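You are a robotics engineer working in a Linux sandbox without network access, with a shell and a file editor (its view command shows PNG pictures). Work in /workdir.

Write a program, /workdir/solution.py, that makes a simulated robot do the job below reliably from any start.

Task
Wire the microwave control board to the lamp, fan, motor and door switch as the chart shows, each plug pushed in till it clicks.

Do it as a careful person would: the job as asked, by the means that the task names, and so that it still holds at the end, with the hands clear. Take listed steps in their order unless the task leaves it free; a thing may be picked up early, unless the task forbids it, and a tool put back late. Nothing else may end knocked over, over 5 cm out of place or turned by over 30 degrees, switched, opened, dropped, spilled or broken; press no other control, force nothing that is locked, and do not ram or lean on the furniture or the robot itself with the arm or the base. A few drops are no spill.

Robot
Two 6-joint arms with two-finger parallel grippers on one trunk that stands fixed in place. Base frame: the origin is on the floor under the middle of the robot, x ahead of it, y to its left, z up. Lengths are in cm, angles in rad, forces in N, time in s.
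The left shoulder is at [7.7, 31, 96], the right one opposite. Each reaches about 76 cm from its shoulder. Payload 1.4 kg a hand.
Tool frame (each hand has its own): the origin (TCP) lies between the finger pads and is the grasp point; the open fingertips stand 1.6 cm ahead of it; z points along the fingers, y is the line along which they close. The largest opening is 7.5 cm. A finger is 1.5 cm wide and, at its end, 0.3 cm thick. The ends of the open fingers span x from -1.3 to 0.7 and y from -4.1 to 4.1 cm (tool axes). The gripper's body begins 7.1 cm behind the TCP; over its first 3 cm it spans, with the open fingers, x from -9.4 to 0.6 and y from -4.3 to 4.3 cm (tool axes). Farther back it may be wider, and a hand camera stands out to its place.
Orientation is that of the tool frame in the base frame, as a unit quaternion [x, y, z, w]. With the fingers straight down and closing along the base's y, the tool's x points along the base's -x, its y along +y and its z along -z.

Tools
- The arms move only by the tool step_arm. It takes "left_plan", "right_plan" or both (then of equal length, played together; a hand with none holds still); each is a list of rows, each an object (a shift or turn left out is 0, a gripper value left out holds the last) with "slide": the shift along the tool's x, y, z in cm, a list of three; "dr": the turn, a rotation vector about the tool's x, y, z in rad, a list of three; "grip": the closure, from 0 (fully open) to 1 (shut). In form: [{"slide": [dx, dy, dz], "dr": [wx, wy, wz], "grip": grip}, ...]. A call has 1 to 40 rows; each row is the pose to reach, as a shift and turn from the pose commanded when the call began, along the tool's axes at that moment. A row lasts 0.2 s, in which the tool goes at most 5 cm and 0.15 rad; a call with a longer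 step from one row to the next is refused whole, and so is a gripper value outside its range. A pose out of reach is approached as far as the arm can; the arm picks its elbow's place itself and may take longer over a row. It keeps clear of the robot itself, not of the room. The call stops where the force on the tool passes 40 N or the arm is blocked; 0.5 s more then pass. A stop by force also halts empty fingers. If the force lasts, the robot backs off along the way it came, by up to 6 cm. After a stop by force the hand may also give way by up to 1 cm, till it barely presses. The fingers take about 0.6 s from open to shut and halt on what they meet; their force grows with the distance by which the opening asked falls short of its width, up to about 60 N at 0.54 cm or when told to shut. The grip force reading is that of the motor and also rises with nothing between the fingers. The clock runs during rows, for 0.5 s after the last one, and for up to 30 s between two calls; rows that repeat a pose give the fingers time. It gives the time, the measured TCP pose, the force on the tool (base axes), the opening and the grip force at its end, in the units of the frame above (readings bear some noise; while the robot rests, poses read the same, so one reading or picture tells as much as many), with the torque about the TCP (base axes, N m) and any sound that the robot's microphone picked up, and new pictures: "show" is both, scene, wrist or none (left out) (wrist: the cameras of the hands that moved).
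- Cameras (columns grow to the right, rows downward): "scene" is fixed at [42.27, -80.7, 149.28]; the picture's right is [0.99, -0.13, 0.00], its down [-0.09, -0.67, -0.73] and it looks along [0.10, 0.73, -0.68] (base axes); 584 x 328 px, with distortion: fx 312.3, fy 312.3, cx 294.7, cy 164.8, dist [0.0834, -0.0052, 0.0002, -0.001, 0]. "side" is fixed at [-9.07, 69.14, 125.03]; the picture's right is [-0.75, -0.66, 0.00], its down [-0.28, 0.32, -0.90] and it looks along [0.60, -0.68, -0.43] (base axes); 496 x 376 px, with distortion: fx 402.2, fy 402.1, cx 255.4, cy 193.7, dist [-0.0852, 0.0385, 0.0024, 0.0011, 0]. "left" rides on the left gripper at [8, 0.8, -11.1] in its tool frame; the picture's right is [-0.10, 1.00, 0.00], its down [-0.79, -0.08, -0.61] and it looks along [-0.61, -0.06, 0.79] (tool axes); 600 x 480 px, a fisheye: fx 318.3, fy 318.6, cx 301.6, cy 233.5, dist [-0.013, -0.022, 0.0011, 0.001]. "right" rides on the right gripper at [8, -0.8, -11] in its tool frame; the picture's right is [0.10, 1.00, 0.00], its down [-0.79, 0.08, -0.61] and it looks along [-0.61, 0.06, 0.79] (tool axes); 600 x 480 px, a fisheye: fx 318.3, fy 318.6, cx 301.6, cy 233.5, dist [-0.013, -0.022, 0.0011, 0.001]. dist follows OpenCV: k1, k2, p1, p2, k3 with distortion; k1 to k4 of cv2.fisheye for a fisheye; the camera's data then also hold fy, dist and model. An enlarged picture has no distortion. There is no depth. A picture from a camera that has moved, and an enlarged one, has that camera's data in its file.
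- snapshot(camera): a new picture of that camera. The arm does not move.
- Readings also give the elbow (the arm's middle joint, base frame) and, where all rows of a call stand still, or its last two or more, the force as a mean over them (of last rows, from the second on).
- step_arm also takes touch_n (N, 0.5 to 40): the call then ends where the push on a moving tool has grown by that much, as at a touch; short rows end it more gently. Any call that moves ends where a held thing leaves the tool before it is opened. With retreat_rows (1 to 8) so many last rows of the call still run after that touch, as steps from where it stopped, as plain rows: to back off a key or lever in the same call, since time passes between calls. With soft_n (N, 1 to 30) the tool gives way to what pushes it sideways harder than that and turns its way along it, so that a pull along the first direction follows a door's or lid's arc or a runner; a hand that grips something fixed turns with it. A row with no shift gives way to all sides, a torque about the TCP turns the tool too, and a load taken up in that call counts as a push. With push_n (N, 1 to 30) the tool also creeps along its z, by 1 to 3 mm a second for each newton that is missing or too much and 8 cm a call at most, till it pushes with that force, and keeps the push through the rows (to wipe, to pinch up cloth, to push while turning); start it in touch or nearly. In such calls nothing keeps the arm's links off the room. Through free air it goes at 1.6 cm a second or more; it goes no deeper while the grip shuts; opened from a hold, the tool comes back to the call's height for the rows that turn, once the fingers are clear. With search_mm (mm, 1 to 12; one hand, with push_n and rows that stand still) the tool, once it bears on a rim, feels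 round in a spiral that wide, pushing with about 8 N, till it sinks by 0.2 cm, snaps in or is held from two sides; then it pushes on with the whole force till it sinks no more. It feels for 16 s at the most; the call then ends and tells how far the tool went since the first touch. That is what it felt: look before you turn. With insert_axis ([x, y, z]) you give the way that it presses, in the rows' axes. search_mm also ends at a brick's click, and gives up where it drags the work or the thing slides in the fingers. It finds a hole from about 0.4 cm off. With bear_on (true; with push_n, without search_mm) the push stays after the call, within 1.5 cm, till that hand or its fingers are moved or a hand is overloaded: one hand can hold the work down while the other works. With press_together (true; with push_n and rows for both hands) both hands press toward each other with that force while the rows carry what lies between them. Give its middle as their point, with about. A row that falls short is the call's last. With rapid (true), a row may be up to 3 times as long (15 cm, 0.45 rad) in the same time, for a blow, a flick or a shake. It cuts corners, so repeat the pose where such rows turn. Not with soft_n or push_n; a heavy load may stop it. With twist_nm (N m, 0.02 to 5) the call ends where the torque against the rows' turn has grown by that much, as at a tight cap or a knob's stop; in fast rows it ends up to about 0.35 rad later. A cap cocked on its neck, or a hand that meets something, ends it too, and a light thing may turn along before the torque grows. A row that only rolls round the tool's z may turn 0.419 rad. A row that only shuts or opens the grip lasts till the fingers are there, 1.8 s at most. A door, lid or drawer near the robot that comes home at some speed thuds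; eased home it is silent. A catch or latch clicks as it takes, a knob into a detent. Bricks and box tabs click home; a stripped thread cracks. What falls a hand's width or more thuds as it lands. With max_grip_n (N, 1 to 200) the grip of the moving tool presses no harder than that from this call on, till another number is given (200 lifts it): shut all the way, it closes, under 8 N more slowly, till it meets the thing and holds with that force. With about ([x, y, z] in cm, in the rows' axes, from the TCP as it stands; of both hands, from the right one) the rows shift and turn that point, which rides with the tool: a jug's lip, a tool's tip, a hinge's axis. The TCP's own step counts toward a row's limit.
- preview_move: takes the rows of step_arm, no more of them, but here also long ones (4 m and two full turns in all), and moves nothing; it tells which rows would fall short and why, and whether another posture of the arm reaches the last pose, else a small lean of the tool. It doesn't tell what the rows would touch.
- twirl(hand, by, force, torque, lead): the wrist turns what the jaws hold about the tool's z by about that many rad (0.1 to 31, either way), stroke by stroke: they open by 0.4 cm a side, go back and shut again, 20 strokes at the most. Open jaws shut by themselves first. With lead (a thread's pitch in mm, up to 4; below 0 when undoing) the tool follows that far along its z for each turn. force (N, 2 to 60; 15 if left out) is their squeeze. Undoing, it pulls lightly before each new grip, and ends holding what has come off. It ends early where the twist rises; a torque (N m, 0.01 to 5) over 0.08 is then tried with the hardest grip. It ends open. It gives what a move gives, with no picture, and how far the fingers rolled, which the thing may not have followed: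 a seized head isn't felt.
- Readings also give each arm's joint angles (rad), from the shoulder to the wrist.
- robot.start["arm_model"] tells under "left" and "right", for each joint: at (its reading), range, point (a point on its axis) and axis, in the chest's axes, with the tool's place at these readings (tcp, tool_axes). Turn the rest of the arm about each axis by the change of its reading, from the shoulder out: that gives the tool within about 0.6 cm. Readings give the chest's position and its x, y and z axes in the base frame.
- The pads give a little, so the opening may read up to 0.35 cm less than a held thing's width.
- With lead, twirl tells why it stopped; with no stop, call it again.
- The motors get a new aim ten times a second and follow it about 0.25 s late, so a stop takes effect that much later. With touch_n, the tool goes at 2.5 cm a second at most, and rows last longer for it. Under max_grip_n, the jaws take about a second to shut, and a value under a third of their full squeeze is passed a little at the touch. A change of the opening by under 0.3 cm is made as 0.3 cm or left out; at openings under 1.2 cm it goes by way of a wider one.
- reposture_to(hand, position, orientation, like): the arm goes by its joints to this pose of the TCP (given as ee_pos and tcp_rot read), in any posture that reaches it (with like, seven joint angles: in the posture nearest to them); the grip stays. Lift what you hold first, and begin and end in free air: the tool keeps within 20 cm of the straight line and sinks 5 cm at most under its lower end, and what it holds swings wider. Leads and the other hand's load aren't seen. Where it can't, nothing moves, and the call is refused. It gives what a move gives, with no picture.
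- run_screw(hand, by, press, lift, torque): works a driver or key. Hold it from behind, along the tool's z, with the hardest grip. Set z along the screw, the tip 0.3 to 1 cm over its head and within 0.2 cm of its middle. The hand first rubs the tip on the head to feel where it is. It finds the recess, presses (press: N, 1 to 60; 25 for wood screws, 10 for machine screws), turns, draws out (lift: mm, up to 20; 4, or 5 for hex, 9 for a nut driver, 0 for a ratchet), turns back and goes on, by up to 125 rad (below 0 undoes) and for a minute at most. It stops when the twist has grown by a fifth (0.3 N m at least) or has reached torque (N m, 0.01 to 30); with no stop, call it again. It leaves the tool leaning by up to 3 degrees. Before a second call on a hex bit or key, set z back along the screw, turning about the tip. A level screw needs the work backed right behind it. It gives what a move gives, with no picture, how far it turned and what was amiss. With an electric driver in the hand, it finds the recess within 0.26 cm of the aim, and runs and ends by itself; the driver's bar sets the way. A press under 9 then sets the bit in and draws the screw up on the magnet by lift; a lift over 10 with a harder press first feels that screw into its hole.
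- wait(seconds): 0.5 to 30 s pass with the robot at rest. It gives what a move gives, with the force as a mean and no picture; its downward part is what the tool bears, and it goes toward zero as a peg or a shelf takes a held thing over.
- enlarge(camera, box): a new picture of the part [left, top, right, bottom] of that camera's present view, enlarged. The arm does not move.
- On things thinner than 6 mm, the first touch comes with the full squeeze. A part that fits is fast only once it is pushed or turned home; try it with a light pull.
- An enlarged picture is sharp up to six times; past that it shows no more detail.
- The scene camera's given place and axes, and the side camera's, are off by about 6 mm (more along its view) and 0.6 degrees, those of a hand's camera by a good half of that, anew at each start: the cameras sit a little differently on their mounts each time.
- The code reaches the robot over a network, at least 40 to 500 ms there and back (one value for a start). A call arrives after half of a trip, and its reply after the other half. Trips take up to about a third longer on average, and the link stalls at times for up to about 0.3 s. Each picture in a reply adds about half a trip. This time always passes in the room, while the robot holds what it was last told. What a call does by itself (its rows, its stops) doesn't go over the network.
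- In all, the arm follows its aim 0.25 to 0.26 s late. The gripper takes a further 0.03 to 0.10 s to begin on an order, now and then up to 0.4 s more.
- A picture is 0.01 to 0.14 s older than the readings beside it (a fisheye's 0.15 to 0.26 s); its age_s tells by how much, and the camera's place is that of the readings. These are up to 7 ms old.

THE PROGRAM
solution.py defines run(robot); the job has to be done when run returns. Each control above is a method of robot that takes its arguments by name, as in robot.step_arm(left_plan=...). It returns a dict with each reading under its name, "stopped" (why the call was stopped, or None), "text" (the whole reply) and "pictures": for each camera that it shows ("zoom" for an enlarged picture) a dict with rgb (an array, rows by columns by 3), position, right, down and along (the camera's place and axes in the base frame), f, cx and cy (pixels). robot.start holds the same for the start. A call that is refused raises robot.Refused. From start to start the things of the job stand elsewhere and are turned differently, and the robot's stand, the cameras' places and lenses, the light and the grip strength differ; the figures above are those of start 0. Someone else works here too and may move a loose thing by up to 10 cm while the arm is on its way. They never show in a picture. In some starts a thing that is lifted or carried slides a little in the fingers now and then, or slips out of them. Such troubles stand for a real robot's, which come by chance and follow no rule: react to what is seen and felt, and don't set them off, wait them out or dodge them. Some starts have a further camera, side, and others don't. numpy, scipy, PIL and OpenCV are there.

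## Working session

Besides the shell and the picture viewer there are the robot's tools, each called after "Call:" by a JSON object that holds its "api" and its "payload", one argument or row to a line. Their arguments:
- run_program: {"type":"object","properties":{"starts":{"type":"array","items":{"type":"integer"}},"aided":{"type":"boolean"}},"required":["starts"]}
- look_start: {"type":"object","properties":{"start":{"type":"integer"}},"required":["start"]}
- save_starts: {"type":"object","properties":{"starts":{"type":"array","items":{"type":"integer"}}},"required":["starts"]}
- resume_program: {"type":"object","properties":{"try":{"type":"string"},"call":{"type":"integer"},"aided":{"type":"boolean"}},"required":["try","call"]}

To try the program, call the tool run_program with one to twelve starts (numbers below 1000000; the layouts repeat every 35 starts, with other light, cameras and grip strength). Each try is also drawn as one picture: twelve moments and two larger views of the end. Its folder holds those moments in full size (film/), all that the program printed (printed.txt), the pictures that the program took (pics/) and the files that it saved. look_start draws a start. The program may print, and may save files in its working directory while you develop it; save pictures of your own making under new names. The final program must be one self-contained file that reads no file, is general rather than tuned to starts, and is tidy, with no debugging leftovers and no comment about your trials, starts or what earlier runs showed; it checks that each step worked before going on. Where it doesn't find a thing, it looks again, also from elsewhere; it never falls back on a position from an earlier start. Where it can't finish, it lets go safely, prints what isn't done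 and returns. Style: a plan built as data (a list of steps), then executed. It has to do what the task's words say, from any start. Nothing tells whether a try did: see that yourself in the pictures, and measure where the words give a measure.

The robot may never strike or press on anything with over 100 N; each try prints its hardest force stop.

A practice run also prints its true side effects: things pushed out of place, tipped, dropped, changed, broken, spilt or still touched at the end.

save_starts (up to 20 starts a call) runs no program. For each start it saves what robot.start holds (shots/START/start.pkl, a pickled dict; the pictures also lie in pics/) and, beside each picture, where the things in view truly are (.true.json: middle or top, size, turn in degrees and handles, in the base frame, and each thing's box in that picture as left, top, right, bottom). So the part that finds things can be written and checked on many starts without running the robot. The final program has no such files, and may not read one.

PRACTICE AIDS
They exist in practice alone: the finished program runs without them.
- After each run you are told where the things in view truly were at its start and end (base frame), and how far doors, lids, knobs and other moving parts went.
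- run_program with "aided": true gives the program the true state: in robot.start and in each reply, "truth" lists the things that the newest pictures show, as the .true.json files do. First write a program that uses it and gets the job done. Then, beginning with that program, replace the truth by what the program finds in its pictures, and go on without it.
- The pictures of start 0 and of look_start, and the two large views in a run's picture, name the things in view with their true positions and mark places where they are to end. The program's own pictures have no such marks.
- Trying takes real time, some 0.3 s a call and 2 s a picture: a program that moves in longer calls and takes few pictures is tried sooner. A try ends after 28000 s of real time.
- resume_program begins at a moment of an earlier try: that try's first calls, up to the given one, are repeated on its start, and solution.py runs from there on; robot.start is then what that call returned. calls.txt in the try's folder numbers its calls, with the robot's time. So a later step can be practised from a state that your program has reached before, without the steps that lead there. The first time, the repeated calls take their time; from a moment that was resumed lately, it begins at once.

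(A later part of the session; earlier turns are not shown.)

```bash
cd /workdir && sed -n 1,330p src/c_job.py
```

```text
# ---------------------------------------------------------------- looking

LYING = TABLE + 0.655                              # height of the middle of a plug on the bench
HOME = 0.75                                        # how deep a plug's nose goes into its socket


def around(plug, margin=0.0):
    """The corners of a box round a plug."""
    return apply(plug, block((-2.9 - margin, 2.3 + margin), both(1.5 + margin), both(1)))


class Bench:
    """What the hand at work has seen of the rig and the harnesses."""

    def __init__(self, robot):
        self.hands = {side: Hand(robot, side) for side in ("left", "right")}
        self.hand = None                           # the hand at work
        self.rig = None
        self.colour = None                         # of the harness being worked on
        self.held = None                           # the pose of its plug in the tool frame
        self.filled = {}                           # the colour of the plug that stands in each socket
        self.spots, self.leads = {}, {}            # by colour: where loose plugs lie, and points along the lead

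    def mouth(self, socket):
        """The pose of a plug whose nose just touches that socket."""
        return self.rig @ shift(FACE - TIP, SOCKETS[socket], HOLE)

    def hidden(self, X):
        """Which points in the camera's frame lie behind the gripper, the held plug or one in a socket."""
        plugs = [inv(self.hand.camera) @ self.mouth(socket) @ shift(HOME) for socket in self.filled]
        plugs += [] if self.held is None else [inv(self.hand.mount) @ self.held]
        return np.any([self.hand.hidden(X), *(PLUG_HULL.covers(T, X) for T in plugs)], axis=0)

    def in_the_open(self, places):
        """Which places are on the bench, with nothing known between them and the camera."""
        back = inv(self.hand.camera)
        X = apply(back, places)
        return ((places[:, 0] > 26) & (places[:, 0] < 82) & (np.abs(places[:, 1]) < 66)
                & ~self.hidden(X) & ~RIG.covers(back @ self.rig, X))

    def see_rig(self):
        """Take a picture and find the rig in it afresh. Tells whether it was seen."""
        hand, T, merit = self.hand, None, 0.0
        view = hand.look()
        if self.rig is not None:
            T = best_pose(RIG, view, [inv(hand.camera) @ self.rig], 0.08, self.hidden)[0]
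            T, merit = fit([(RIG, view)], T, (2, 2, 2, 0.1, 0.1, 0.1), self.hidden, reaches=(7, 5, 4, 3, 2))
        first = merit #D
        if merit < 0.6:
            T, merit = max((T, merit), find_rig(view, hand.camera, self.hidden), key=lambda item: item[1])
        unmoved = merit and self.rig is not None and norm(untwist(inv(self.rig) @ hand.camera @ T) * WEIGHTS) < 3
        if merit < (0.33 if unmoved else 0.45) or (hand.camera @ T)[2, 2] < 0.98:
            log('  no rig', round(first, 2), round(merit, 2)) #D
            return False
        self.rig = hand.learn(T, TABLE)
        log('  rig', flat(self.rig), round(first, 2), round(merit, 2), np.degrees(hand.tilt[:2]), round(hand.rise, 2)) #D
        return True

    def places_of(self, view, colour):
        """Where on the bench the pixels of that colour lie."""
        v, u = np.nonzero(view.mask(colour))
        return on_plane(self.hand.camera, view.ray(np.c_[u, v][::1 + len(u) // 8000]), TABLE + 0.2)

    def see_bench(self):
        """Take a picture and find the rig, the loose plugs and the leads in it."""
        self.see_rig()
        for colour in COLOURS:
            spots = np.reshape(thick_spots(self.hand.view, self.hand.camera, colour, LYING), (-1, 3))
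            places = thinned(self.places_of(self.hand.view, colour), 0.5)
            self.spots[colour], self.leads[colour] = spots[self.in_the_open(spots)], places[self.in_the_open(places)]

    def loose_lead(self, colour):
        """The points of a harness that are seen to hang together with its loose plugs."""
        return self.leads[colour][trace(self.leads[colour], self.spots[colour][:2]) < LEAD]

    def pinned(self, colour):
        """Whether a loose harness is seen to run under the rig."""
        back, lead = inv(self.hand.camera), self.loose_lead(colour)
        return any(RIG.covers(back @ self.rig, apply(back, lead + 0.7 * step)).any() for step in np.r_[np.eye(3)[:2], -np.eye(3)[:2]])

    def uppermost(self):
        """Of two loose harnesses that cross, the upper one; of two that touch, the one whose lead lies at the
        other's plug. None if all lie apart."""
        leads = {colour: self.loose_lead(colour) for colour in COLOURS}
        for a, b in combinations(COLOURS, 2):
            at_plug = {a: gap(leads[a], self.spots[b][:2]), b: gap(leads[b], self.spots[a][:2])}
            if gap(leads[a], leads[b]) < 0.8 or min(at_plug.values()) < 2.2:
                view = self.hand.zoom(leads[a][cdist(leads[a], leads[b]).min(axis=1) < 3.5])
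                fine = {colour: thinned(self.places_of(view, colour), 0.12) for colour in (a, b)}
                under = {a: passes_under(fine[a], fine[b]), b: passes_under(fine[b], fine[a])}
                log('  entangled', under, at_plug) #D
                return min((a, b), key=lambda colour: (under[colour], at_plug[colour]))
        return None

    def stretches_from(self, ends):
        """Poses along the harness's lead that head for the nearest of these ends, with how far along the lead each
        lies from it and how much room the other leads and the rest of this one leave there."""
        lead, stretches = self.leads[self.colour], []
        along = trace(lead, ends)
        for T in thin_stretches(self.places_of(self.hand.view, self.colour)):
            if gap(T[:3, 3], lead[along < LEAD]) < 0.5:
                behind, here, ahead = along[cdist(apply(T, np.outer((-1, 0, 1), (1, 0, 0))), lead).argmin(axis=1)]
                room = gap(T[:3, 3], np.r_[self.other_leads(), lead[np.abs(along - here) > 4]])
                stretches.append((T @ turn(z=np.pi * (ahead > behind)), here, room))
        return stretches

    def other_leads(self):
        return np.concatenate([points for colour, points in self.leads.items() if colour != self.colour])

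    def crowded(self, plug):
        """Whether a lead lies where the fingers would close on this plug."""
        back, points = inv(self.hand.camera), np.concatenate(list(self.leads.values()))
        x, y, _ = apply(inv(upright(plug)), points[~PLUG_HULL.covers(back @ plug, apply(back, points))]).T
        return ((np.abs(x + 0.7) < 1.3) & (np.abs(np.abs(y) - 1.5) < 0.5)).sum() > 2

    def see_plugs(self):
        """The poses of the harness's plugs that lie on the bench in the newest picture."""
        hand, plugs = self.hand, []
        for spot in self.spots[self.colour][:4]:
            view = hand.zoom(around(level(*spot)))
            T, merit = find_plug(view, hand.camera, self.colour, spot, hand.hidden)
            log('  spot', spot, round(merit, 2), show(hand.camera @ T) if merit else '') #D
            if merit > 0.5:
                plug = pose((hand.camera @ T)[:3, :3], on_plane(hand.camera, unit(T[:3, 3]), LYING))
                if all(apart(plug, other) > 1.2 for other in plugs):
                    plugs.append(plug)
            if len(plugs) == 2 - list(self.filled.values()).count(self.colour):
                break
        return plugs

    def see_plug(self, view, plug, sway, spread):
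        """Fit a plug near that pose in an enlarged picture. Gives its pose in the camera and the fit's merit."""
        hand, model = self.hand, PLUGS[self.colour]
        T = best_pose(model, view, [inv(hand.camera) @ plug], sway, hand.hidden, 8)[0]
        return fit([(model, view)], T, spread, hand.hidden)

    def see_held(self, view):
        """Find how the plug lies in the fingers: as before, unless the picture clearly shows otherwise."""
        hand = self.hand
        T, merit = fit([(PLUGS[self.colour], view)], inv(hand.mount) @ self.held, [0.02] * 3 + [0.001] * 3, hand.hidden,
                       reaches=(3, 2))
        moved = self.see_plug(view, hand.pose @ self.held, 0.04, (0.3, 0.3, 0.3, 0.02, 0.05, 0.02))
        self.merit = f'{merit:.2f}/{moved[1]:.2f}' #D
        if moved[1] > merit + 0.12:
            T, merit = moved
        if merit < 0.6: dbg(view, [(PLUGS[self.colour], T)], 'plug', hand.hidden) #D
        if merit < 0.35 or hand.width < 1.0:
            raise Trouble("the plug is not well between the fingers")
        self.held = hand.mount @ T

    def zoom_socket(self, socket, plug):
        return self.hand.zoom(np.r_[around(plug), apply(self.mouth(socket), [[3, -2, 1], [3, 2, 1]])])

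    def refine_rig(self, view):
        """Fit the rig to the newest wide picture and to an enlarged one together."""
        hand = self.hand
        T, merit = fit([(RIG, hand.view), (RIG_CLOSE, view)], inv(hand.camera) @ self.rig, (2, 2, 2, 0.1, 0.1, 0.1),
                       self.hidden, reaches=(3, 2, 2))
        self.rig = hand.learn(T, TABLE)
        self.rig_merit = merit #D

    def nose(self, socket):
        """The held plug's nose against the middle of that socket's front: depth, aside and up, then its turn."""
        return untwist(shift(-TIP) @ inv(self.mouth(socket)) @ self.hand.pose @ self.held @ shift(TIP))

    def see_nose(self, socket, known=None):
        """See the held plug and the socket in one enlarged picture. Their range comes from a wide picture as well,
        or from knowing that one coordinate of the nose is zero: x when it touches, z when it is in the hole."""
        hand = self.hand
        if known is None and not self.see_rig():
            raise Trouble("the rig is out of sight")
        view = self.zoom_socket(socket, hand.pose @ self.held)
        self.see_held(view)
        if known is None:
            self.refine_rig(view)
            free, merit = self.nose(socket), self.rig_merit #D
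        else:
            T = best_pose(RIG_CLOSE, view, [inv(hand.camera) @ self.rig], 0.04, self.hidden, 6)[0]
            T, merit = fit([(RIG_CLOSE, view)], T, (0.3, 0.3, 0.3, 0.002, 0.002, 0.002), self.hidden)
            if merit < 0.4:
                return self.see_nose(socket)
            self.rig = hand.learn(T, TABLE)
            free = self.nose(socket) #D
            ray = np.array([TIP, 0, 0]) - (inv(self.mouth(socket)) @ hand.camera)[:3, 3]
            self.rig = hand.learn(T @ shift(*ray * self.nose(socket)[known] / ray[known]), TABLE, 0)
        dbg(view, [(RIG_CLOSE, inv(hand.camera) @ self.rig), (PLUGS[self.colour], inv(hand.mount) @ self.held)], 'sock', self.hidden) #D
        log('  nose', known, show(twist(self.nose(socket))), round(free[0], 2), round(merit, 2), self.merit, 'held', show(hold(self.pitch) @ self.held)[[0, 2, 4]], truth(self, socket)) #D
        return self.nose(socket)

    def see_socket(self, socket):
        """How deep a plug of the harness stands in that socket: None if there is none, nan if it can't be told."""
        hand, plug = self.hand, self.mouth(socket) @ shift(HOME - 0.2)
        view = self.zoom_socket(socket, plug)
        body = np.stack(np.meshgrid(np.arange(-1.2, 0.5, 0.2), (-0.4, 0, 0.4), 0.6), axis=-1).reshape(-1, 3)
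        painted = sample(view.mask(self.colour), view.project(apply(inv(hand.camera) @ plug, body))[None]).mean()
        if painted < 0.4:
            log('  socket', socket, 'empty', round(painted, 2), truth(self, socket)) #D
            return None
        self.refine_rig(view)
        plug = self.mouth(socket) @ shift(HOME - 0.2)
        T, merit = self.see_plug(view, plug, 0.03, (0.3, 0.3, 0.3, 0.01, 0.01, 0.01))
        depth, aside, _ = apply(inv(self.mouth(socket)), on_plane(hand.camera, unit(T[:3, 3]), TABLE + HOLE))
        dbg(view, [(RIG_CLOSE, inv(hand.camera) @ self.rig), (PLUGS[self.colour], T)], 'seat', self.hidden) #D
        log('  socket', socket, round(depth, 2), round(aside, 2), 'painted', round(painted, 2), 'merit', round(merit, 2), round(self.rig_merit, 2), truth(self, socket)) #D
        return depth if merit > 0.35 and abs(aside) < 0.3 and depth < HOME + 0.35 else np.nan


# ---------------------------------------------------------------- handling

# Places for a hand on its own side, as (x, y, z, yaw, pitch).
PARK = (28, 45, 97, 0, 0)
RIG_LOOKOUTS = ((40, 12, 93, 0, 0.45), (42, 4, 98, 0, 0.35), (38, 20, 97, -0.3, 0.4), (36, 8, 90, 0, 0.5))
OVERVIEW = (42, 34, 102, 0, 0.22)
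LOOKOUTS = ((44, 34, 97, 0, 0.35), (36, 24, 95, 0, 0), (50, 44, 95, 0.1, 0.5), (38, 4, 95, 0, 0.1),
            (52, 24, 95, -0.1, 0.3), (36, 48, 95, 0, 0))

PITCHES = (0.44, 0.52, 0.6, 0.68)                  # forward tilts of the fingers, the best first
LOW, HIGH = TABLE + 2.8, TABLE + 6.3               # a plug is carried over loose plugs, or over those that are in
GAPE = 3.2                                         # the opening with which the fingers come down round a plug
FLAT = 1.3                                         # the opening reads more on a plug's width, less on its height
PULSES = (25, 28, 31, 31, 34, 34, 37, 40)          # N


def hold(pitch):
    """The tool's pose in the frame of a plug, with the fingertips on the ribs of its body."""
    return shift(-0.85, 0, -0.3) @ turn(y=-pitch) @ DOWN @ shift(-0.65, 0, -1.6)


def pinch(pitch):
    """The tool's pose in the frame of a stretch of lead, with the fingertips on the bench."""
    return shift(0.85, 0, 0.1) @ hold(pitch)


def other_side(side):
    return "right" if side == "left" else "left"


def hand_balls(sign):
    """The fingers, the gripper's body and the camera as balls (x, y, z, radius) in the tool frame."""
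    finger = ((0.25, 0.15, 1.2, 0.4), (0, 0.3, 0, 0.6), (-1, 0.3, 0, 0.5), (-0.3, 0.7, -2.5, 1.1), (-3, 0.7, -2.5, 1),
              (-1, 1.2, -5, 1.7), (-5, 1.2, -5, 1.7), (-1, 1, -9, 2.4), (-7, 1, -9, 2.4))
    return np.array([(x, side * (GAPE / 2 + y), z, r) for side in (-1, 1) for x, y, z, r in finger]
                    + [(0.25, 0, 1.2, 0.4), (8.8, 0.9 * sign, -12.1, 2.3), (5, 0, -12.1, 1), (0, 0, -15, 4.5), (0, 0, -22, 4.5)])


class Wiring(Bench):
    """The steps of the job."""

    def __init__(self, robot):
        super().__init__(robot)
        self.faults = (Trouble, robot.Refused)
        self.found = {}                            # on which side each harness lay, and how hard it is to get at
        self.laid = []                             # where the plug in work was put down so far
        self.tried, self.clicked = set(), set()    # the sockets that a plug was set on, and those where it clicked

    def use(self, hand):
        if self.hand not in (None, hand):
            self.park()
        self.hand = hand

    def go(self, x, y, z, yaw, pitch):
        """Take the open hand to a place on its own side, well above the bench."""
        hand = self.hand
        rise = [shift(z=86 - hand.pose[2, 3]) @ hand.pose] if hand.pose[2, 3] < 83 else []
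        hand.move(*rise, facing(x, y * hand.sign, z, yaw * hand.sign, pitch), stride=4.0, width=OPEN, free=True)

    def park(self):
        self.go(*PARK)

    def prepare(self, side):
        """Calibrate a hand's camera on its fingertips and its readings on the rig."""
        self.use(self.hands[side])
        for y in (14, 24, 6):
            self.go(34, y, 85, 0, 0)
            self.hand.look()
            if self.hand.calibrate():
                break
        self.seek_rig()

    def seek_rig(self):
        for lookout in RIG_LOOKOUTS:
            self.go(*lookout)
            if self.see_rig():
                return
        raise Trouble(f"the {self.hand.side} hand doesn't find the rig")

    def overlook(self, side):
        self.use(self.hands[side])
        if self.rig is None:
            self.seek_rig()
        self.go(*OVERVIEW)
        self.see_bench()

    def separate(self, side):
        """Lift the harnesses on that side apart where they cross or touch, and note where they lie."""
        for tries in range(4):
            self.overlook(side)
            for colour in COLOURS:
                spots = apply(inv(self.rig), self.spots[colour][:2])
                if len(spots) and (spots[0, 1] * self.hand.sign > 0 or colour not in self.found):
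                    x, y, _ = spots.mean(axis=0)
                    self.found[colour] = ("left" if y > 0 else "right", np.hypot(x - FACE, abs(y) - 24) + 50 * self.pinned(colour))
            log('  found', self.found) #D
            self.colour = self.uppermost()
            if self.colour is None or tries == 3:
                return
            self.attempt(self.hoist)

    def free(self, colour, side):
        """Draw a harness out from under the rig, if it lies there."""
        self.colour = colour
        for _ in range(3):
            self.overlook(side)
            if not self.pinned(colour):
                return
            self.attempt(self.hoist)

    # -------- choosing

    def suits(self, hand, tool, own=None):
        """Whether the hand reaches this pose and there keeps off the rig and off all plugs but its own."""
        balls = hand_balls(hand.sign)
        centres, radii = apply(tool, balls[:, :3]), balls[:, 3]
        plugs = [spot for spots in self.spots.values() for spot in spots if own is None or norm(spot - own[:3, 3]) > 1.4]
        plugs += [(self.mouth(socket) @ shift(x))[:3, 3] for socket in self.filled for x in (0, -2)]
        return ((RIG.distance(apply(inv(self.rig), centres)) - radii).min() > 0.4
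                and all((norm(centres - plug, axis=1) - radii).min() > 0.9 for plug in plugs) and hand.reaches(tool))
```

```bash
cd /workdir && sed -n 331,720p src/c_job.py; cat src/d_plan.py
```

```text
    def servers(self, socket):
        """The hands and pitches with which a plug can be put into that socket, the best first."""
        hands = sorted(self.hands.values(), key=lambda hand: -hand.sign * self.mouth(socket)[1, 3])
        servers = [(hand, pitch) for pitch in PITCHES for hand in hands
                   if hand.reaches(self.mouth(socket) @ shift(1) @ hold(pitch))]
        if not servers:
            raise Trouble("the socket is out of reach")
        return servers

    def ways_on(self, plugs, socket):
        """The ways to go on, as (cost, step, plug, hand, pitch): plug it in, move it first, or draw it by its lead."""
        ways, servers = [], self.servers(socket)
        for plug in plugs:
            far, crowded = apart(plug, self.mouth(socket)) / 200, self.crowded(plug)
            if crowded: log('  crowded', flat(plug)) #D
            ways.append((2.4 + far, "drag", plug, None, None))
            for hand in self.hands.values():
                for pitch in PITCHES:
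                    if self.suits(hand, upright(plug) @ hold(pitch), plug):
                        cost = pitch + far + 2.1 * crowded - hand.sign * plug[1, 3] / 1000
                        ways.append((cost + 1, "move", plug, hand, pitch))
                        if abs(plug[2, 2]) > 0.7 and (hand, pitch) in servers:
                            ways.append((cost, "insert", plug, hand, pitch))
        return ways

    def pinch_for(self, ends, wanted):
        """Choose where to pinch the lead, about that far along it from its ends. Gives the hand, the stretch, the
        tool's pose in the frame of the stretch and how far along the stretch lies."""
        sockets = [self.mouth(socket)[:3, 3] for socket in self.filled]
        options = [(abs(along - wanted) + 8 * abs(yaw) + 3 * back + 8 * pitch - 4 * min(room, 2.2) - min(gap(stretch[:3, 3], sockets), 12),
                    stretch, turn(z=yaw + np.pi * back) @ pinch(pitch), along)
                   for stretch, along, room in self.stretches_from(ends) if 3.5 < along < wanted + 9
                   for yaw in (0, -0.3, 0.3, -0.6, 0.6) for back in (0, 1) for pitch in (0.15, 0.3, *PITCHES)]
        for _, stretch, grasp, along in sorted(options, key=lambda option: option[0]):
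            hand = self.hands["left" if stretch[1, 3] > 0 else "right"]
            if self.suits(hand, stretch @ grasp):
                return hand, stretch, grasp, along
        raise Trouble("the lead is out of reach")

    def free_place(self, plug, socket, tail, grasps):
        """A clear place on the bench for the plug, with room for that much lead behind it, from which it can be put
        into the socket; and the first of the grasps with which the hand at work gets there. A place where it lay
        before is shunned, since the lead may tip it over there again."""
        others, servers = self.other_leads(), self.servers(socket)
        anchors = [self.mouth(k) for k, colour in self.filled.items() if colour == self.colour]
        options = []
        for x, y, yaw in product(np.arange(36, 62, 2.0), np.arange(-50, 51, 2.0), (0, -0.7, 0.7, -1.4, 1.4)):
            place = level(x, y, LYING, heading(self.rig) + yaw)
            line = apply(place, np.outer(np.linspace(2, -tail, 6), (1, 0, 0)))
            if line[-1, 0] > 34 and all(apart(place, a) < 24 for a in anchors) and RIG.distance(apply(inv(self.rig), line)).min() > 4:
                again = sum(max(0, 8 - apart(place, old) - 6 * abs(heading(place) - heading(old))) for old in self.laid)
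                options.append((1.3 * apart(place, plug) + apart(place, self.mouth(socket)) + 12 * abs(yaw) + 4 * again
                                - 5 * min(gap(line[:3], others), 4), place))
        places = [place for _, place in sorted(options, key=lambda option: option[0])]
        for grasp in grasps:
            for place in places:
                if (self.suits(self.hand, place @ grasp, plug)
                        and any(self.suits(hand, place @ shift(2) @ hold(pitch), plug) for hand, pitch in servers[:3])):
                    self.laid.append(place)
                    return place, grasp
        raise Trouble("there is no free place for the plug")

    def clear_place(self, stretch, grasp, span):
        """Where to put a pinched stretch down so that the harness, trailing that far behind it, lies clear of the
        rig and of the other leads; and the direction in which it trails."""
        others, plugs, options = self.other_leads(), self.spots[self.colour][:2].mean(axis=0), []
        for x, y in product(np.arange(35, 64, 2.0), np.arange(-60, 61, 2.0)):
            place = level(x, y, stretch[2, 3], heading(stretch))
            behind = (plugs - place[:3, 3]) * (1, 1, 0)
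            if norm(behind) > span - 1:
                line = place[:3, 3] + np.outer(np.linspace(0, span + 1, 12), unit(behind))
                way = np.linspace(place[:3, 3], plugs, 20)
                room = min(gap(line, others), RIG.distance(apply(inv(self.rig), way)).min() + 1, 6)
                options.append((apart(place, stretch) + 8 * np.arctan2(behind[1], behind[0]) ** 2 - 7 * room, place, unit(behind)))
        for _, place, behind in sorted(options, key=lambda option: option[0]):
            if self.suits(self.hand, place @ grasp):
                return place, behind
        raise Trouble("there is no free place for the harness")

    # -------- moving plugs

    def survey(self, side):
        """Look for the harness's loose plugs from one place after another, first where one was last put down.
        If none is found, end where most of its lead shows."""
        tour, seen = [(name, lookout) for name in (side, other_side(side)) for lookout in LOOKOUTS], []
        if self.laid:
            x, y, _ = self.laid[-1][:3, 3]
            tour.insert(0, (self.hand.side, (min(x - 6, 46), max(y * self.hand.sign, 2), 93, 0, 0.15)))
        for name, lookout in tour:
            self.use(self.hands[name])
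            self.go(*lookout)
            self.see_bench()
            plugs = self.see_plugs()
            if plugs:
                return plugs
            seen.append(len(self.leads[self.colour]))
        name, lookout = tour[np.argmax(seen)]
        self.use(self.hands[name])
        self.go(*lookout)
        self.see_bench()
        return []

    def pick(self, plug, pitch):
        """Come down on a plug by sight and close the fingers on it."""
        hand = self.hand
        self.pitch = pitch #D
        hand.move(shift(z=9) @ upright(plug) @ hold(pitch), width=GAPE, free=True)
        for up, sway in ((4, 0.1), (1.2, 0.05), (0, 0.04), (0, 0.04), (0, 0.04)):
            hand.settle(shift(z=up) @ upright(plug) @ hold(pitch), 0.3 if up else 0.12)
            view = hand.zoom(around(plug, 0.2 + 0.4 * up))
            T, merit = self.see_plug(view, plug, sway, (1, 1, 1, 0.03, 0.03, 0.1))
            for spot in thick_spots(view, hand.camera, self.colour, plug[2, 3]) if merit < 0.6 else ():
                if norm(spot - plug[:3, 3]) < 3.5:
                    found = find_plug(view, hand.camera, self.colour, spot, hand.hidden, heading(plug) + np.array([-0.2, 0, 0.2]))
                    T, merit = max((T, merit), found, key=lambda item: item[1])
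            if merit < 0.7: dbg(view, [(PLUGS[self.colour], T)], 'plug', hand.hidden) #D
            if merit < 0.45:
                raise Trouble("the plug isn't where it was")
            hand.learn(T, plug[2, 3], 0)
            plug = hand.camera @ T
            miss = hold(pitch) @ inv(hand.pose) @ upright(plug)
            log('  down', up, flat(plug), show(inv(upright(plug)) @ plug)[3:5], 'miss', show(miss), round(merit, 2), hand.nudges) #D
            if not up and (np.abs(miss[:3, 3]) < (0.25, 0.4, 0.17)).all():
                break
        if norm(miss[:3, 3]) > 0.7:
            raise Trouble("the hand doesn't get down to the plug")
        hand.grip(0)
        slope = np.arcsin(plug[2, 0]) if abs(plug[2, 0]) > 0.12 else 0
        self.held = inv(hold(pitch)) @ shift(miss[0, 3], 0, miss[2, 3]) @ turn(y=rotvec(miss[:3, :3])[1] - slope)
        log('  gripped', hand.width) #D
        if not 1.0 < hand.width < 1.75:
            raise Trouble("the fingers didn't close on the plug")

    def way_round(self, start, end):
        """Poses on the bench that lead from the start closely round the rig's corners to the end."""
        ends = apply(inv(self.rig), [start[:3, 3], end[:3, 3]])[:, :2]
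        out = 26.5 * np.sign(max(ends[:, 1], key=abs))
        front, back = (FACE - 4, out), (9, out)

        def cost(corners):
            points = np.array([ends[0], *corners, ends[1]])
            x, y = np.linspace(points[:-1], points[1:], 30).T
            inside = np.min([x - front[0], back[0] - x, abs(out) - np.abs(y)], axis=0).clip(0)
            return norm(np.diff(points, axis=0), axis=1) @ (1 + 20 * inside.mean(axis=1))

        corners = [self.rig @ shift(*corner) for corner in min([(), (front,), (back,), (back, front)], key=cost)]
        return [level(*T[:2, 3], LYING, heading(T)) for T in (start, *corners, end)]

    def carry(self, goal):
        """Take the held plug round the rig to over a pose. It goes low, which keeps the harness flat, unless there
        are plugs to pass. With its other end in, it goes high, so that the lead sweeps nothing along."""
        hand = self.hand
        start, *way = self.way_round(hand.pose @ self.held, goal)
        ends = sorted(apply(inv(self.rig), [start[:3, 3], goal[:3, 3]])[:, 1])
        second = self.colour in self.filled.values()
        height = HIGH if second or any(ends[0] - 5 < SOCKETS[k] < ends[1] + 5 for k in self.filled) else LOW
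        rising = blend(start, way[0], 0.3 if second or len(way) == 1 else 0.6)
        stops = [(start, LOW), *((T, height + 4 * second) for T in (rising, *way)), (goal, max(height, goal[2, 3] + 0.8))]
        hand.move(*(shift(z=z - T[2, 3]) @ T @ inv(self.held) for T, z in stops))

    def let_go(self):
        hand = self.hand
        hand.play([hand.q] * 2)
        hand.grip(2.6)
        self.held = None
        hand.move(hand.pose @ shift(z=-2), shift(z=4) @ hand.pose @ shift(z=-2), stride=1.5)

    def lay(self, socket):
        """Put the held plug down at a better place. One that lay on its side is tipped over as well."""
        hand = self.hand
        rolls = np.roll([0.96, -0.96], len(self.laid) // 2) if hand.width < FLAT else [0]
        grasps = [shift(z=0.1 + 0.55 * abs(roll)) @ turn(x=roll) @ inv(self.held) for roll in rolls]
        place, grasp = self.free_place(upright(hand.pose @ self.held), socket, 3, grasps)
        log('  lay', flat(place), show(grasp @ self.held)) #D
        self.carry(place)
        hand.move(shift(z=2.5) @ place @ grasp)
        hand.settle(place @ grasp, 0.25)
        self.let_go()

    def pinch_lead(self, stretch, grasp):
        """Come down on a stretch of the lead by sight and close the fingers on it. Gives where it was."""
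        hand = self.hand
        hand.move(shift(z=9) @ stretch @ grasp, width=2.4, free=True)
        for up in (3.5, 1.2):
            hand.settle(shift(z=up) @ stretch @ grasp, 0.25)
            seen = [T for T in thin_stretches(self.places_of(hand.zoom(around(stretch, 1)), self.colour))
                    if apart(T, stretch) < 2.5 and abs(T[:3, 0] @ stretch[:3, 0]) > 0.7]
            if not seen:
                raise Trouble("the lead isn't where it was")
            nearest = min(seen, key=lambda T: apart(T, stretch))
            stretch = level(*(nearest @ shift((inv(nearest) @ stretch)[0, 3]))[:3, 3], heading(stretch))
            log('  lead', up, flat(stretch)) #D
        hand.move(shift(z=-0.7) @ stretch @ grasp, stride=0.7)
        hand.grip(0)
        log('  pinched', hand.width, show(inv(stretch @ grasp) @ hand.pose)[:3], hand.force); hand.look() #D
        if hand.width > 0.6:
            raise Trouble("the fingers caught more than the lead")
        return stretch

    def drag(self, plug, socket):
        """Pinch the lead near a plug that can't be picked up, and draw the plug to a better place."""
        hand, stretch, grasp, along = self.pinch_for([plug[:3, 3]], 6)
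        self.use(hand)
        goal, _ = self.free_place(plug, socket, along, [shift(-along) @ grasp])
        log('  drag', hand.side, flat(stretch), show(grasp @ inv(pinch(0)))[3:], 'to', flat(goal), round(along, 1)) #D
        stretch = self.pinch_lead(stretch, grasp)
        way = [shift(z=2.2) @ T for T in self.way_round(stretch, goal @ shift(4 - along))] + [goal @ shift(-along, 0, 0.4)]
        hand.move(*(T @ grasp for T in way), stride=1.5)
        log('  dragged', hand.width, show(inv(way[-1] @ grasp) @ hand.pose)[:3], hand.force); hand.look() #D
        self.let_go()

    def hoist(self):
        """Pinch the lead far from its plugs, lift it till it hangs free and lay it down where it is clear."""
        plugs = self.spots[self.colour][:2]
        hand, stretch, grasp, along = self.pinch_for(plugs, LEAD / 2)
        self.use(hand)
        goal, behind = self.clear_place(stretch, grasp, max(along, LEAD - along) - 1.3)
        log('  hoist', self.colour, flat(stretch), show(grasp @ inv(pinch(0)))[3:], 'to', flat(goal), round(along, 1)) #D
        stretch = self.pinch_lead(stretch, grasp)
        inward = 4 * unit((plugs.mean(axis=0) - stretch[:3, 3]) * (1, 1, 0))
        hand.move(shift(z=5) @ stretch @ grasp, stride=1.5)
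        for height in range(11, 24, 3):
            top = shift(*inward + (0, 0, height)) @ stretch @ grasp
            hand.move(top, stride=1.5)
            log('  hoisted', height, top[:3, 3] - hand.pose[:3, 3], hand.force) #D
            if top[2, 3] - hand.pose[2, 3] < 0.8:
                break
        hand.look() #D
        way = [shift(*back * behind + (0, 0, up)) @ goal for back, up in ((7, 11), (2.5, 5.5), (0, 0.6))]
        hand.move(*(T @ grasp for T in way), stride=1.5)
        log('  landed', hand.width, show(inv(way[-1] @ grasp) @ hand.pose)[:3], hand.force); hand.look() #D
        self.let_go()

    # -------- plugging in

    def press_home(self, socket):
        """Push the plug in by short, ever firmer pulses, keeping it square, till it clicks. Bearing down keeps the
        rig from sliding. Tells whether the nose stands in the hole."""
        hand, clicks, lean = self.hand, self.hand.clicks, np.zeros(3)
        for forward in PULSES:
            depth, aside, up, *slant = self.nose(socket)
            lean = np.clip(lean - 0.5 * np.array(slant), -0.06, 0.06)
            square = self.mouth(socket) @ shift(TIP + depth) @ turn(*lean) @ shift(-TIP)
            force = forward * self.rig[:3, :3] @ (1, -aside, -0.35 - abs(SOCKETS[socket]) / 70 - up)
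            hand.push(hand.nearest(square @ inv(self.held), hand.q), [0.6 * force, force, force, 0.6 * force, 6 * self.rig[:3, 0]])
            log('  pulse', forward, np.degrees(lean).round(1), hand.reply['stopped'] or '', heard(hand.reply), show(twist(self.nose(socket)))) #D
            if hand.clicks > clicks:
                self.clicked.add(socket)
                return True
            depth, aside = self.see_nose(socket, 2)[:2]
            if not -0.2 < depth < HOME + 0.35 or abs(aside) > 0.25:
                return False
        return True

    def insert(self, socket, pitch):
        """Bring the held plug to the socket, set it on till it is seen to stand in the hole, and push it home."""
        hand, offset = self.hand, np.zeros(2)
        hand.move(shift(z=2) @ hand.pose)
        self.see_held(hand.zoom(around(hand.pose @ self.held)))
        log('  held', show(hold(pitch) @ self.held), hand.width, self.merit) #D
        self.carry(self.mouth(socket) @ shift(-4.5))
        for short in (1.3, 0.5):
            self.see_nose(socket)
            slid = untwist(hold(pitch) @ self.held)
            if slid[0] < -0.45 or norm(slid[:3]) > 0.8 or abs(slid[4]) > 0.25:
                raise Trouble("the plug has slid in the fingers")
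            hand.settle(self.mouth(socket) @ shift(-short) @ inv(self.held), 0.2 * short, self.rig[:3, 0])
        self.see_nose(socket)
        self.tried.add(socket)
        for _ in range(8):
            axis = self.rig[:3, 0]
            hand.settle(self.mouth(socket) @ shift(-0.2, *offset) @ inv(self.held), 0.07, axis)
            log(' peck', offset, hand.nudges, self.nose(socket)[:3]) #D
            hand.push(hand.q, [force * axis for force in (1, 1, 2, 2, 4, 4)])
            miss = self.see_nose(socket, 0)[1:3] - (0, 0.04)
            if norm(miss) < 0.27 and self.press_home(socket):
                return self.let_go()
            hand.push(hand.q, [2 * axis, 0 * axis])
            hand.move(self.mouth(socket) @ shift(-0.6, *offset) @ inv(self.held), stride=0.4)
            offset = np.clip(offset - 0.5 * miss, -0.3, 0.3)
        raise Trouble("the plug doesn't find the hole")

    def push_again(self, socket, depth):
        """Take a fresh hold of a plug that stands half in, and push it home."""
        hand, pitch = self.servers(socket)[0]
        if hand is not self.hand:
            self.use(hand)
            depth = self.inspect(socket) or depth
        self.pick(self.mouth(socket) @ shift(depth), pitch)
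        try:
            self.see_nose(socket)
            self.press_home(socket)
        finally:
            self.let_go()

    def inspect(self, socket):
        """Look how deep a plug of the harness stands in the socket, if need be from several sides."""
        x, y, _ = self.mouth(socket)[:3, 3]
        if not self.hand.reaches(facing(x - 6, y, 86, 0, 0.3)):
            self.use(self.servers(socket)[0][0])
        self.filled[socket], depth = self.colour, np.nan
        for back, aside, z in ((6, 0, 86), (3, 4, 88), (8, -4, 85), (0, 0, 90)):
            self.go(x - back, y * self.hand.sign + aside, z, 0, 0.3)
            if self.see_rig():
                depth = self.see_socket(socket)
                if depth is None:
                    del self.filled[socket]
                    self.clicked.discard(socket)
                if depth is None or not np.isnan(depth):
                    return depth
        if socket not in self.clicked:
            raise Trouble("the socket can't be seen well")
        return HOME

    def stray_end(self):
        """Where the lead is last seen on its way to a plug that isn't on the open bench."""
        lead = self.leads[self.colour]
        anchors = [self.mouth(k)[:3, 3] for k, colour in self.filled.items() if colour == self.colour]
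        along = trace(lead, anchors or lead[np.argsort(lead[:, 0])[:1]])
        if (along < LEAD).sum() < 10:
            raise Trouble("the harness is not in sight")
        return level(*lead[np.where(along < LEAD, along, 0).argmax()])

    def fetch(self, socket, side, failed):
        """Find the harness's loose plugs and take the best way on, shunning those that failed on them before."""
        def cost(way):
            alike = [old for old in failed if old[1] == way[1] and apart(old[2], way[2]) < 1.5]
            return way[0] + sum(0.45 + 0.2 * (old[3:] == way[3:]) for old in alike)

        plugs = self.survey(side)
        if not plugs:
            return self.drag(self.stray_end(), socket)
        way = min(self.ways_on(plugs, socket), key=cost)
        _, step, plug, hand, pitch = way
        log(' take', step, hand and hand.side, flat(plug), show(inv(upright(plug)) @ plug)[3:5], pitch) #D
        failed.append(way)
        if step == "drag":
            return self.drag(plug, socket)
        self.use(hand)
        self.pick(plug, pitch)
        if step == "insert" and hand.width > FLAT:
            return self.insert(socket, pitch)
        self.lay(socket)

    def put_back(self, socket):
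        """Draw a plug that is still held in the air back from the rig and lay it on the bench."""
        hand = self.hand
        if self.held is not None and hand.width > 0.9 and (hand.pose @ self.held)[2, 3] > LYING + 1:
            hand.move(hand.pose @ self.held @ shift(-4) @ inv(self.held), stride=1.5)
            self.lay(socket)

    def drop_off(self):
        """Lower what the hand still holds to the bench, open the fingers and raise them."""
        hand = self.hand
        if hand.width < 1.75 and hand.pose[2, 3] > TABLE + 4 and RIG.distance(apply(inv(self.rig), hand.pose[:3, 3:].T)) > 3:
            hand.move(shift(z=TABLE + 2.5 - hand.pose[2, 3]) @ hand.pose, stride=1.5)
        if hand.pose[2, 3] < 84 or hand.width < 2:
            self.let_go()

    def attempt(self, step, *arguments, socket=None):
        """Run a step and give its result. If it fails, say so and leave the hand empty and free."""
        try:
            return step(*arguments)
        except self.faults as fault:
            print(f"{self.colour} harness: {fault}")
        for remedy in (lambda: self.put_back(socket), self.drop_off):
            try:
                remedy()
            except self.faults as fault:
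                print("while letting go:", fault)
        self.held = None

    def advance(self, socket, side, failed):
        """Do the next thing that the socket needs. Tells whether its plug was seen to be home."""
        depth = self.inspect(socket) if socket in self.tried else None
        if depth is None:
            self.tried.discard(socket)
            self.fetch(socket, side, failed)
        elif depth < HOME - (0.3 if socket in self.clicked else 0.1):
            self.push_again(socket, depth)
        else:
            return True
        return False

    def connect(self, colour, socket, side):
        """See to it that a plug of that colour is home in that socket."""
        self.colour, self.laid, failed = colour, [], []
        if not any(self.attempt(self.advance, socket, side, failed, socket=socket) for _ in range(16)):
            raise Trouble(f"the {colour} plug is not home in socket {socket + 1} from the left")


# ---------------------------------------------------------------- the plan

# Each harness on the chart, with the socket of its part and its socket on the board.
CHART = dict(yellow=(0, 3), blue=(1, 4), red=(6, 2), green=(7, 5))
SURVEY = [(name, dict(side=side)) for side in ("right", "left") for name in ("prepare", "separate")]


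def wiring_plan(job):
    """The steps that wire the board and then go over every socket once more. The side whose hand has the longer
    way goes first, while the bench in front of the rig is free, and on each side the nearer harness."""
    first = "right" if job.rig[1, 3] > 0 else "left"
    found = {colour: job.found.get(colour, ("left" if CHART[colour][0] < 4 else "right", 99)) for colour in CHART}
    order = sorted(CHART, key=lambda colour: (found[colour][0] != first, found[colour][1]))
    steps = []
    for colour in order:
        harness = dict(colour=colour, side=found[colour][0])
        steps += [("free", harness), *(("connect", dict(harness, socket=socket)) for socket in CHART[colour])]
    connections = [step for step in steps if step[0] == "connect"]
    return steps + sorted(connections, key=lambda step: step[1]["socket"], reverse=first == "left")


def execute(job, steps):
    for name, arguments in steps:
        try:
            getattr(job, name)(**arguments)
        except job.faults as fault:
            print("not done:", fault)


def run(robot):
    job = Wiring(robot)
    execute(job, SURVEY)
    if job.rig is None:
        print("not done: the rig wasn't found, so nothing is wired")
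    else:
        execute(job, wiring_plan(job))
    execute(job, [("park", {})])
```

```bash
cd /workdir && cat dbg.py; cat off.py; cat lg.sh; cat ins.sh; cat pv.py; cat ed.py; cat reach.py; ls runs | tail -30
```

```text
# ================= debug harness
import pickle, time, os, builtins, traceback
np.set_printoptions(suppress=True, precision=2, linewidth=200, legacy='1.25')
LOG = open('log.txt', 'w'); CALLS = [0]; ROBOT = [None]
def log(*a): LOG.write(f'{CALLS[0]:4d} ' + ' '.join(map(str, a)) + '\n'); LOG.flush()
TROUBLES = [0, 5]; MAXCALLS = [750]
class Abort(Exception): pass
def print(*a):
    log('!!', *a); TROUBLES[0] += 1
    if TROUBLES[0] > TROUBLES[1]: raise Abort
def show(T): return np.r_[T[:3, 3], np.degrees(rotvec(T[:3, :3])).round(1)]
def flat(T): return np.r_[T[:2, 3], np.degrees(heading(T)).round(1)]
def heard(r): return ' '.join(l for l in r['text'].splitlines() if l.startswith('heard'))
def dbg(view, items, tag, hidden=None):
    im = view.rgb[:, :, ::-1].copy()
    for k, (model, T) in enumerate(items):
        for u in view.project(apply(T, model.outline(T, hidden if k == 0 else None, view)[0])):
            cv2.circle(im, tuple(np.round(u).astype(int)), 1, (255, 0, 255) if k == 0 else (255, 255, 0), -1)
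    cv2.imwrite(f'd{CALLS[0]:03d}_{tag}.jpg', im)
def truth(job, socket):
    t = ROBOT[0].last.get('truth')
    if not t: return ''
    t = t['things'] if isinstance(t, dict) else t
    rig = [e for e in t if 'rig' in e['name']]
    if not rig: return ''
    R = level(*rig[0]['centre'][:2], 74, np.radians(rig[0]['yaw'] + 90))
    pl = [apply(inv(R), e['centre']) - [FACE - TIP, SOCKETS[socket], HOLE] for e in t if e['name'] == job.colour + ' harness plug']
    return f"TRUE {min(pl, key=norm) if pl else ''}"
class Spy:
    time = 0
    def __init__(s, robot): s.robot, s.start, s.Refused, s.last = robot, robot.start, robot.Refused, robot.start
    def __getattr__(s, name):
        def call(**kw):
            if CALLS[0] > MAXCALLS[0] or os.path.exists('/workdir/STOP'): raise Abort
            s.last = r = getattr(s.robot, name)(**kw); CALLS[0] += 1; s.time = r.get('time_s', s.time)
            if r.get('stopped') or (heard(r) and 'snap' not in heard(r)): log('** ', name, r.get('stopped'), heard(r))
            if name in ('snapshot', 'enlarge') and JOB[0] is not None:
                j = JOB[0]; h = j.hand
                SHOTS[CALLS[0]] = dict(side=h.side, camera=h.camera, mount=h.mount.copy(), width=h.width, rig=j.rig, held=j.held, filled=dict(j.filled), colour=j.colour, grey=h.view.grey)
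            return r
        return call
JOB = [None]; SHOTS = {}
def save(job, tag):
    robot = job.hands['left'].robot
    state = {k: v for k, v in job.__dict__.items() if k not in ('hands', 'hand', 'robot', 'faults')}
    hands = {s: {k: v for k, v in h.__dict__.items() if k not in ('robot', 'reply', 'view')} for s, h in job.hands.items()}
    pickle.dump((state, hands, job.hand and job.hand.side), open(f'state_{CALLS[0]:03d}_{tag}.pkl', 'wb'))
def restore(robot, path):
    state, hands, side = pickle.load(open(path, 'rb'))
    job = Wiring.__new__(Wiring); job.__dict__.update(state); job.hands = {}
    for s, d in hands.items():
        h = job.hands[s] = Hand.__new__(Hand); h.__dict__.update(d); h.robot = robot
    job.hand = job.hands.get(side); job.robot = robot; job.faults = (Trouble, robot.Refused); JOB[0] = job
    for h in job.hands.values(): h.look()
    return job
_connect, _init = Wiring.connect, Wiring.__init__
def connect(self, *a, **k):
    log('==== connect', a or k, round(ROBOT[0].time), 'cpu', round(time.process_time()), time.strftime('%H:%M:%S')); save(self, 'connect')
    try: return _connect(self, *a, **k)
    finally: pickle.dump(SHOTS, open('shots.pkl', 'wb'))
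def init(self, robot): _init(self, robot); JOB[0] = self
Wiring.connect, Wiring.__init__ = connect, init
_run = run
def run(robot):
    ROBOT[0] = Spy(robot)
    try: (globals().get('experiment') or _run)(ROBOT[0])
    except Abort: builtins.print('aborted')
    except Exception: log(traceback.format_exc()); raise
    finally:
        pickle.dump(SHOTS, open('shots.pkl', 'wb'))
        log('END', JOB[0] and JOB[0].filled, round(ROBOT[0].time), 'cpu', round(time.process_time()), time.strftime('%H:%M:%S'))
        builtins.print('in', JOB[0] and len(JOB[0].filled), 'calls', CALLS[0], 'troubles', TROUBLES[0])
# offline helpers
import pickle, json, glob, re, sys, os
src=''.join(open(f).read() for f in sorted(glob.glob('/workdir/src/[a-d]_*.py')))
exec('\n'.join(l for l in src.split('\n') if not l.endswith('#D')))
np.set_printoptions(suppress=True,precision=2,linewidth=200,legacy='1.25')
def show(T): return np.r_[T[:3,3],np.degrees(rotvec(T[:3,:3])).round(1)]
def flat(T): return np.r_[T[:2, 3], np.degrees(heading(T)).round(1)]
def rundir(r): return glob.glob(f'/workdir/runs/{r:03d}_*')[0] if isinstance(r,int) else r
def pic(r,n,grey=None):
    files=sorted([f for f in glob.glob(f'{rundir(r)}/pics/*.png') if not os.path.basename(f).startswith('000')],key=lambda f:int(os.path.basename(f).split('_')[0]))
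    keys=sorted(shots(r)); f=files[keys.index(n)+len(files)-len(keys)]
    d=json.load(open(f[:-4]+'.json')); d['rgb']=cv2.imread(f)[:,:,::-1].copy()
    return View(d,grey)
import functools
@functools.cache
def shots(r): return pickle.load(open(rundir(r)+'/shots.pkl','rb'))
def bench(r,n,S=None):
    s=(S or shots(r))[n]; j=Wiring.__new__(Wiring); h=Hand.__new__(Hand)
    h.side=s['side']; h.sign=1 if s['side']=='left' else -1; h.mount=s['mount']; h.width=s['width']; h.tilt=np.zeros(3); h.rise=0.; h.points=np.array([[7.7,31*h.sign,96]]); h.reading=s['camera']@inv(s['mount'])
    j.hand=h; j.rig=s['rig']; j.held=s['held']; j.filled=s.get('filled',s.get('seated')); j.colour=s['colour']
    v=pic(r,n); 
    if v.lens is None: v=pic(r,n,s['grey'])
    h.view=v
    return j,v
def draw(view,items,hidden=None):
    im=view.rgb[:,:,::-1].copy()
    for k,(model,T) in enumerate(items):
        for u in view.project(apply(T,model.outline(T,hidden if k==0 else None,view)[0])):
            cv2.circle(im,tuple(np.round(u).astype(int)),1,(255,0,255) if k==0 else (255,255,0),-1)
    return im
#!/bin/bash
# lg.sh RUN : short log (one line per connect with events)
for d in /workdir/runs/$1*; do echo "## $(basename $d): pecks $(grep -c ' peck' $d/log.txt) pulses $(grep -c ' pulse' $d/log.txt) snaps $(grep ' pulse.*snap' $d/log.txt | awk '{printf $3" "}')"
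grep '====\|!!\|\*\*\| take \| drag\|pinched\|END\|no rig\|Error\|  lay\|empty' $d/log.txt | sed -E "s/'colour': //;s/'socket': //;s/, 'side'.*//;s/connect \{//;s/ +/ /g;s/\[ /[/g;s/ \]/]/g;s/\. / /g;s/\.\]/]/g;s/'//g; s/(take [a-zN]+ [a-zA-Z]+) \[([-0-9]+)[.0-9]* ([-0-9]+)[.0-9]* ([-0-9]+)[.0-9]*\] \[([-0-9]+)[.0-9]* ([-0-9]+)[.0-9]*\]/\1(\2,\3,\4;\5,\6)/;s/take //;s/ plug:/:/;s/END.*\} /END /" | cut -c1-110 | awk '/====/{if(l!~/====[^|]*$/ && l!~/====[^|]*\| *[0-9]+ insert[^|]*$/)print l; l=$0; next}{l=l" |"$0}END{print l}' | sed 's/==== //'; done
#!/bin/bash
# ins.sh DIR FROM TO : compact insertion log
awk -v a=$2 -v b=$3 '$1>=a && $1<=b' /workdir/runs/$1/log.txt | grep -v ' lag \|   rig ' | sed -E 's/ +/ /g; s/\[ /[/g; s/ \]/]/g; s/rig \[[^]]*\] //; s/\. / /g; s/\.\]/]/g' | cut -c1-170
# pv.py RUNDIR COLS W call... : montage of the program's pictures nearest (at or before) these calls; fN = film frame N; dN = debug jpg
exec(open('off.py').read())
from mont import mont
r='/workdir/runs/'+sys.argv[1]; keys=sorted(shots(r)); ims=[]
for a in sys.argv[4:]:
    if a[0]=='f': im=cv2.imread(sorted(glob.glob(r+'/film/*.png'))[int(a[1:])])
    elif a[0]=='d': im=cv2.imread(sorted(glob.glob(f'{r}/d{int(a[1:]):03d}_*.jpg'))[-1])
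    else:
        a=max(k for k in keys if k<=int(a)); im=pic(r,a).rgb[:,:,::-1].copy()
    cv2.putText(im,str(a),(5,22),0,0.8,(0,255,255),2); ims.append(im)
mont(ims,'m.png',int(sys.argv[2]),int(sys.argv[3]))
class Ed:
    def __init__(s,p): s.p=p; s.s=open(p).read()
    def rep(s,a,b):
        assert s.s.count(a)==1,(s.s.count(a),a)
        s.s=s.s.replace(a,b)
    def func(s,name,new,indent='    '):
        import re
        m=re.search(r'^'+indent+r'def '+name+r'\(.*?(?=^'+indent+r'(def |# ---|@)|^\S|\Z)',s.s,re.S|re.M)
        assert m,name
        tail=m.group(0)[len(m.group(0).rstrip('\n')):]
        s.s=s.s[:m.start()]+(new.strip('\n')+tail if new else '')+s.s[m.end():]
    def save(s): open(s.p,'w').write(s.s)
exec(open('off.py').read())
class R: start=pickle.load(open('shots/0/start.pkl','rb'))
A=Arm(R,'left')
if __name__=='__main__':
    print(A.limits)
    for p in [(42,35,104,0,.25),(44,35,102,0,.2),(46,35,100,0,.1),(44,34,97,0,.35),(42,35,106,0,.4),(40,35,108,0,.5),(50,35,100,0,0.1),(28,45,97,0,0),(36,24,95,0,0)]:
        print(p,A.solve(facing(*p)))
    for y in (8,20,31,42,54):
        print(y,[max([x for x in np.arange(35,80,0.5) if (q:=A.solve(level(x,y,74.65)@hold(p),margin=0.1)) is not None and q[2]>lim],default=0) for p in (0,0.2,0.44,0.68) for lim in (0.85,0.5)])
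012_start0
013_start0
014_start0
015_start0
016_start0
017_start0
018_start0
019_start0
020_start0
021_start14
021_start28
021_start5
022_start11
022_start34
023_start0
023_start11
023_start13
023_start16
023_start19
023_start25
023_start28
023_start3
023_start5
023_start7
024_start13
024_start16
024_start25
024_start27
024_start3
024_start7
```

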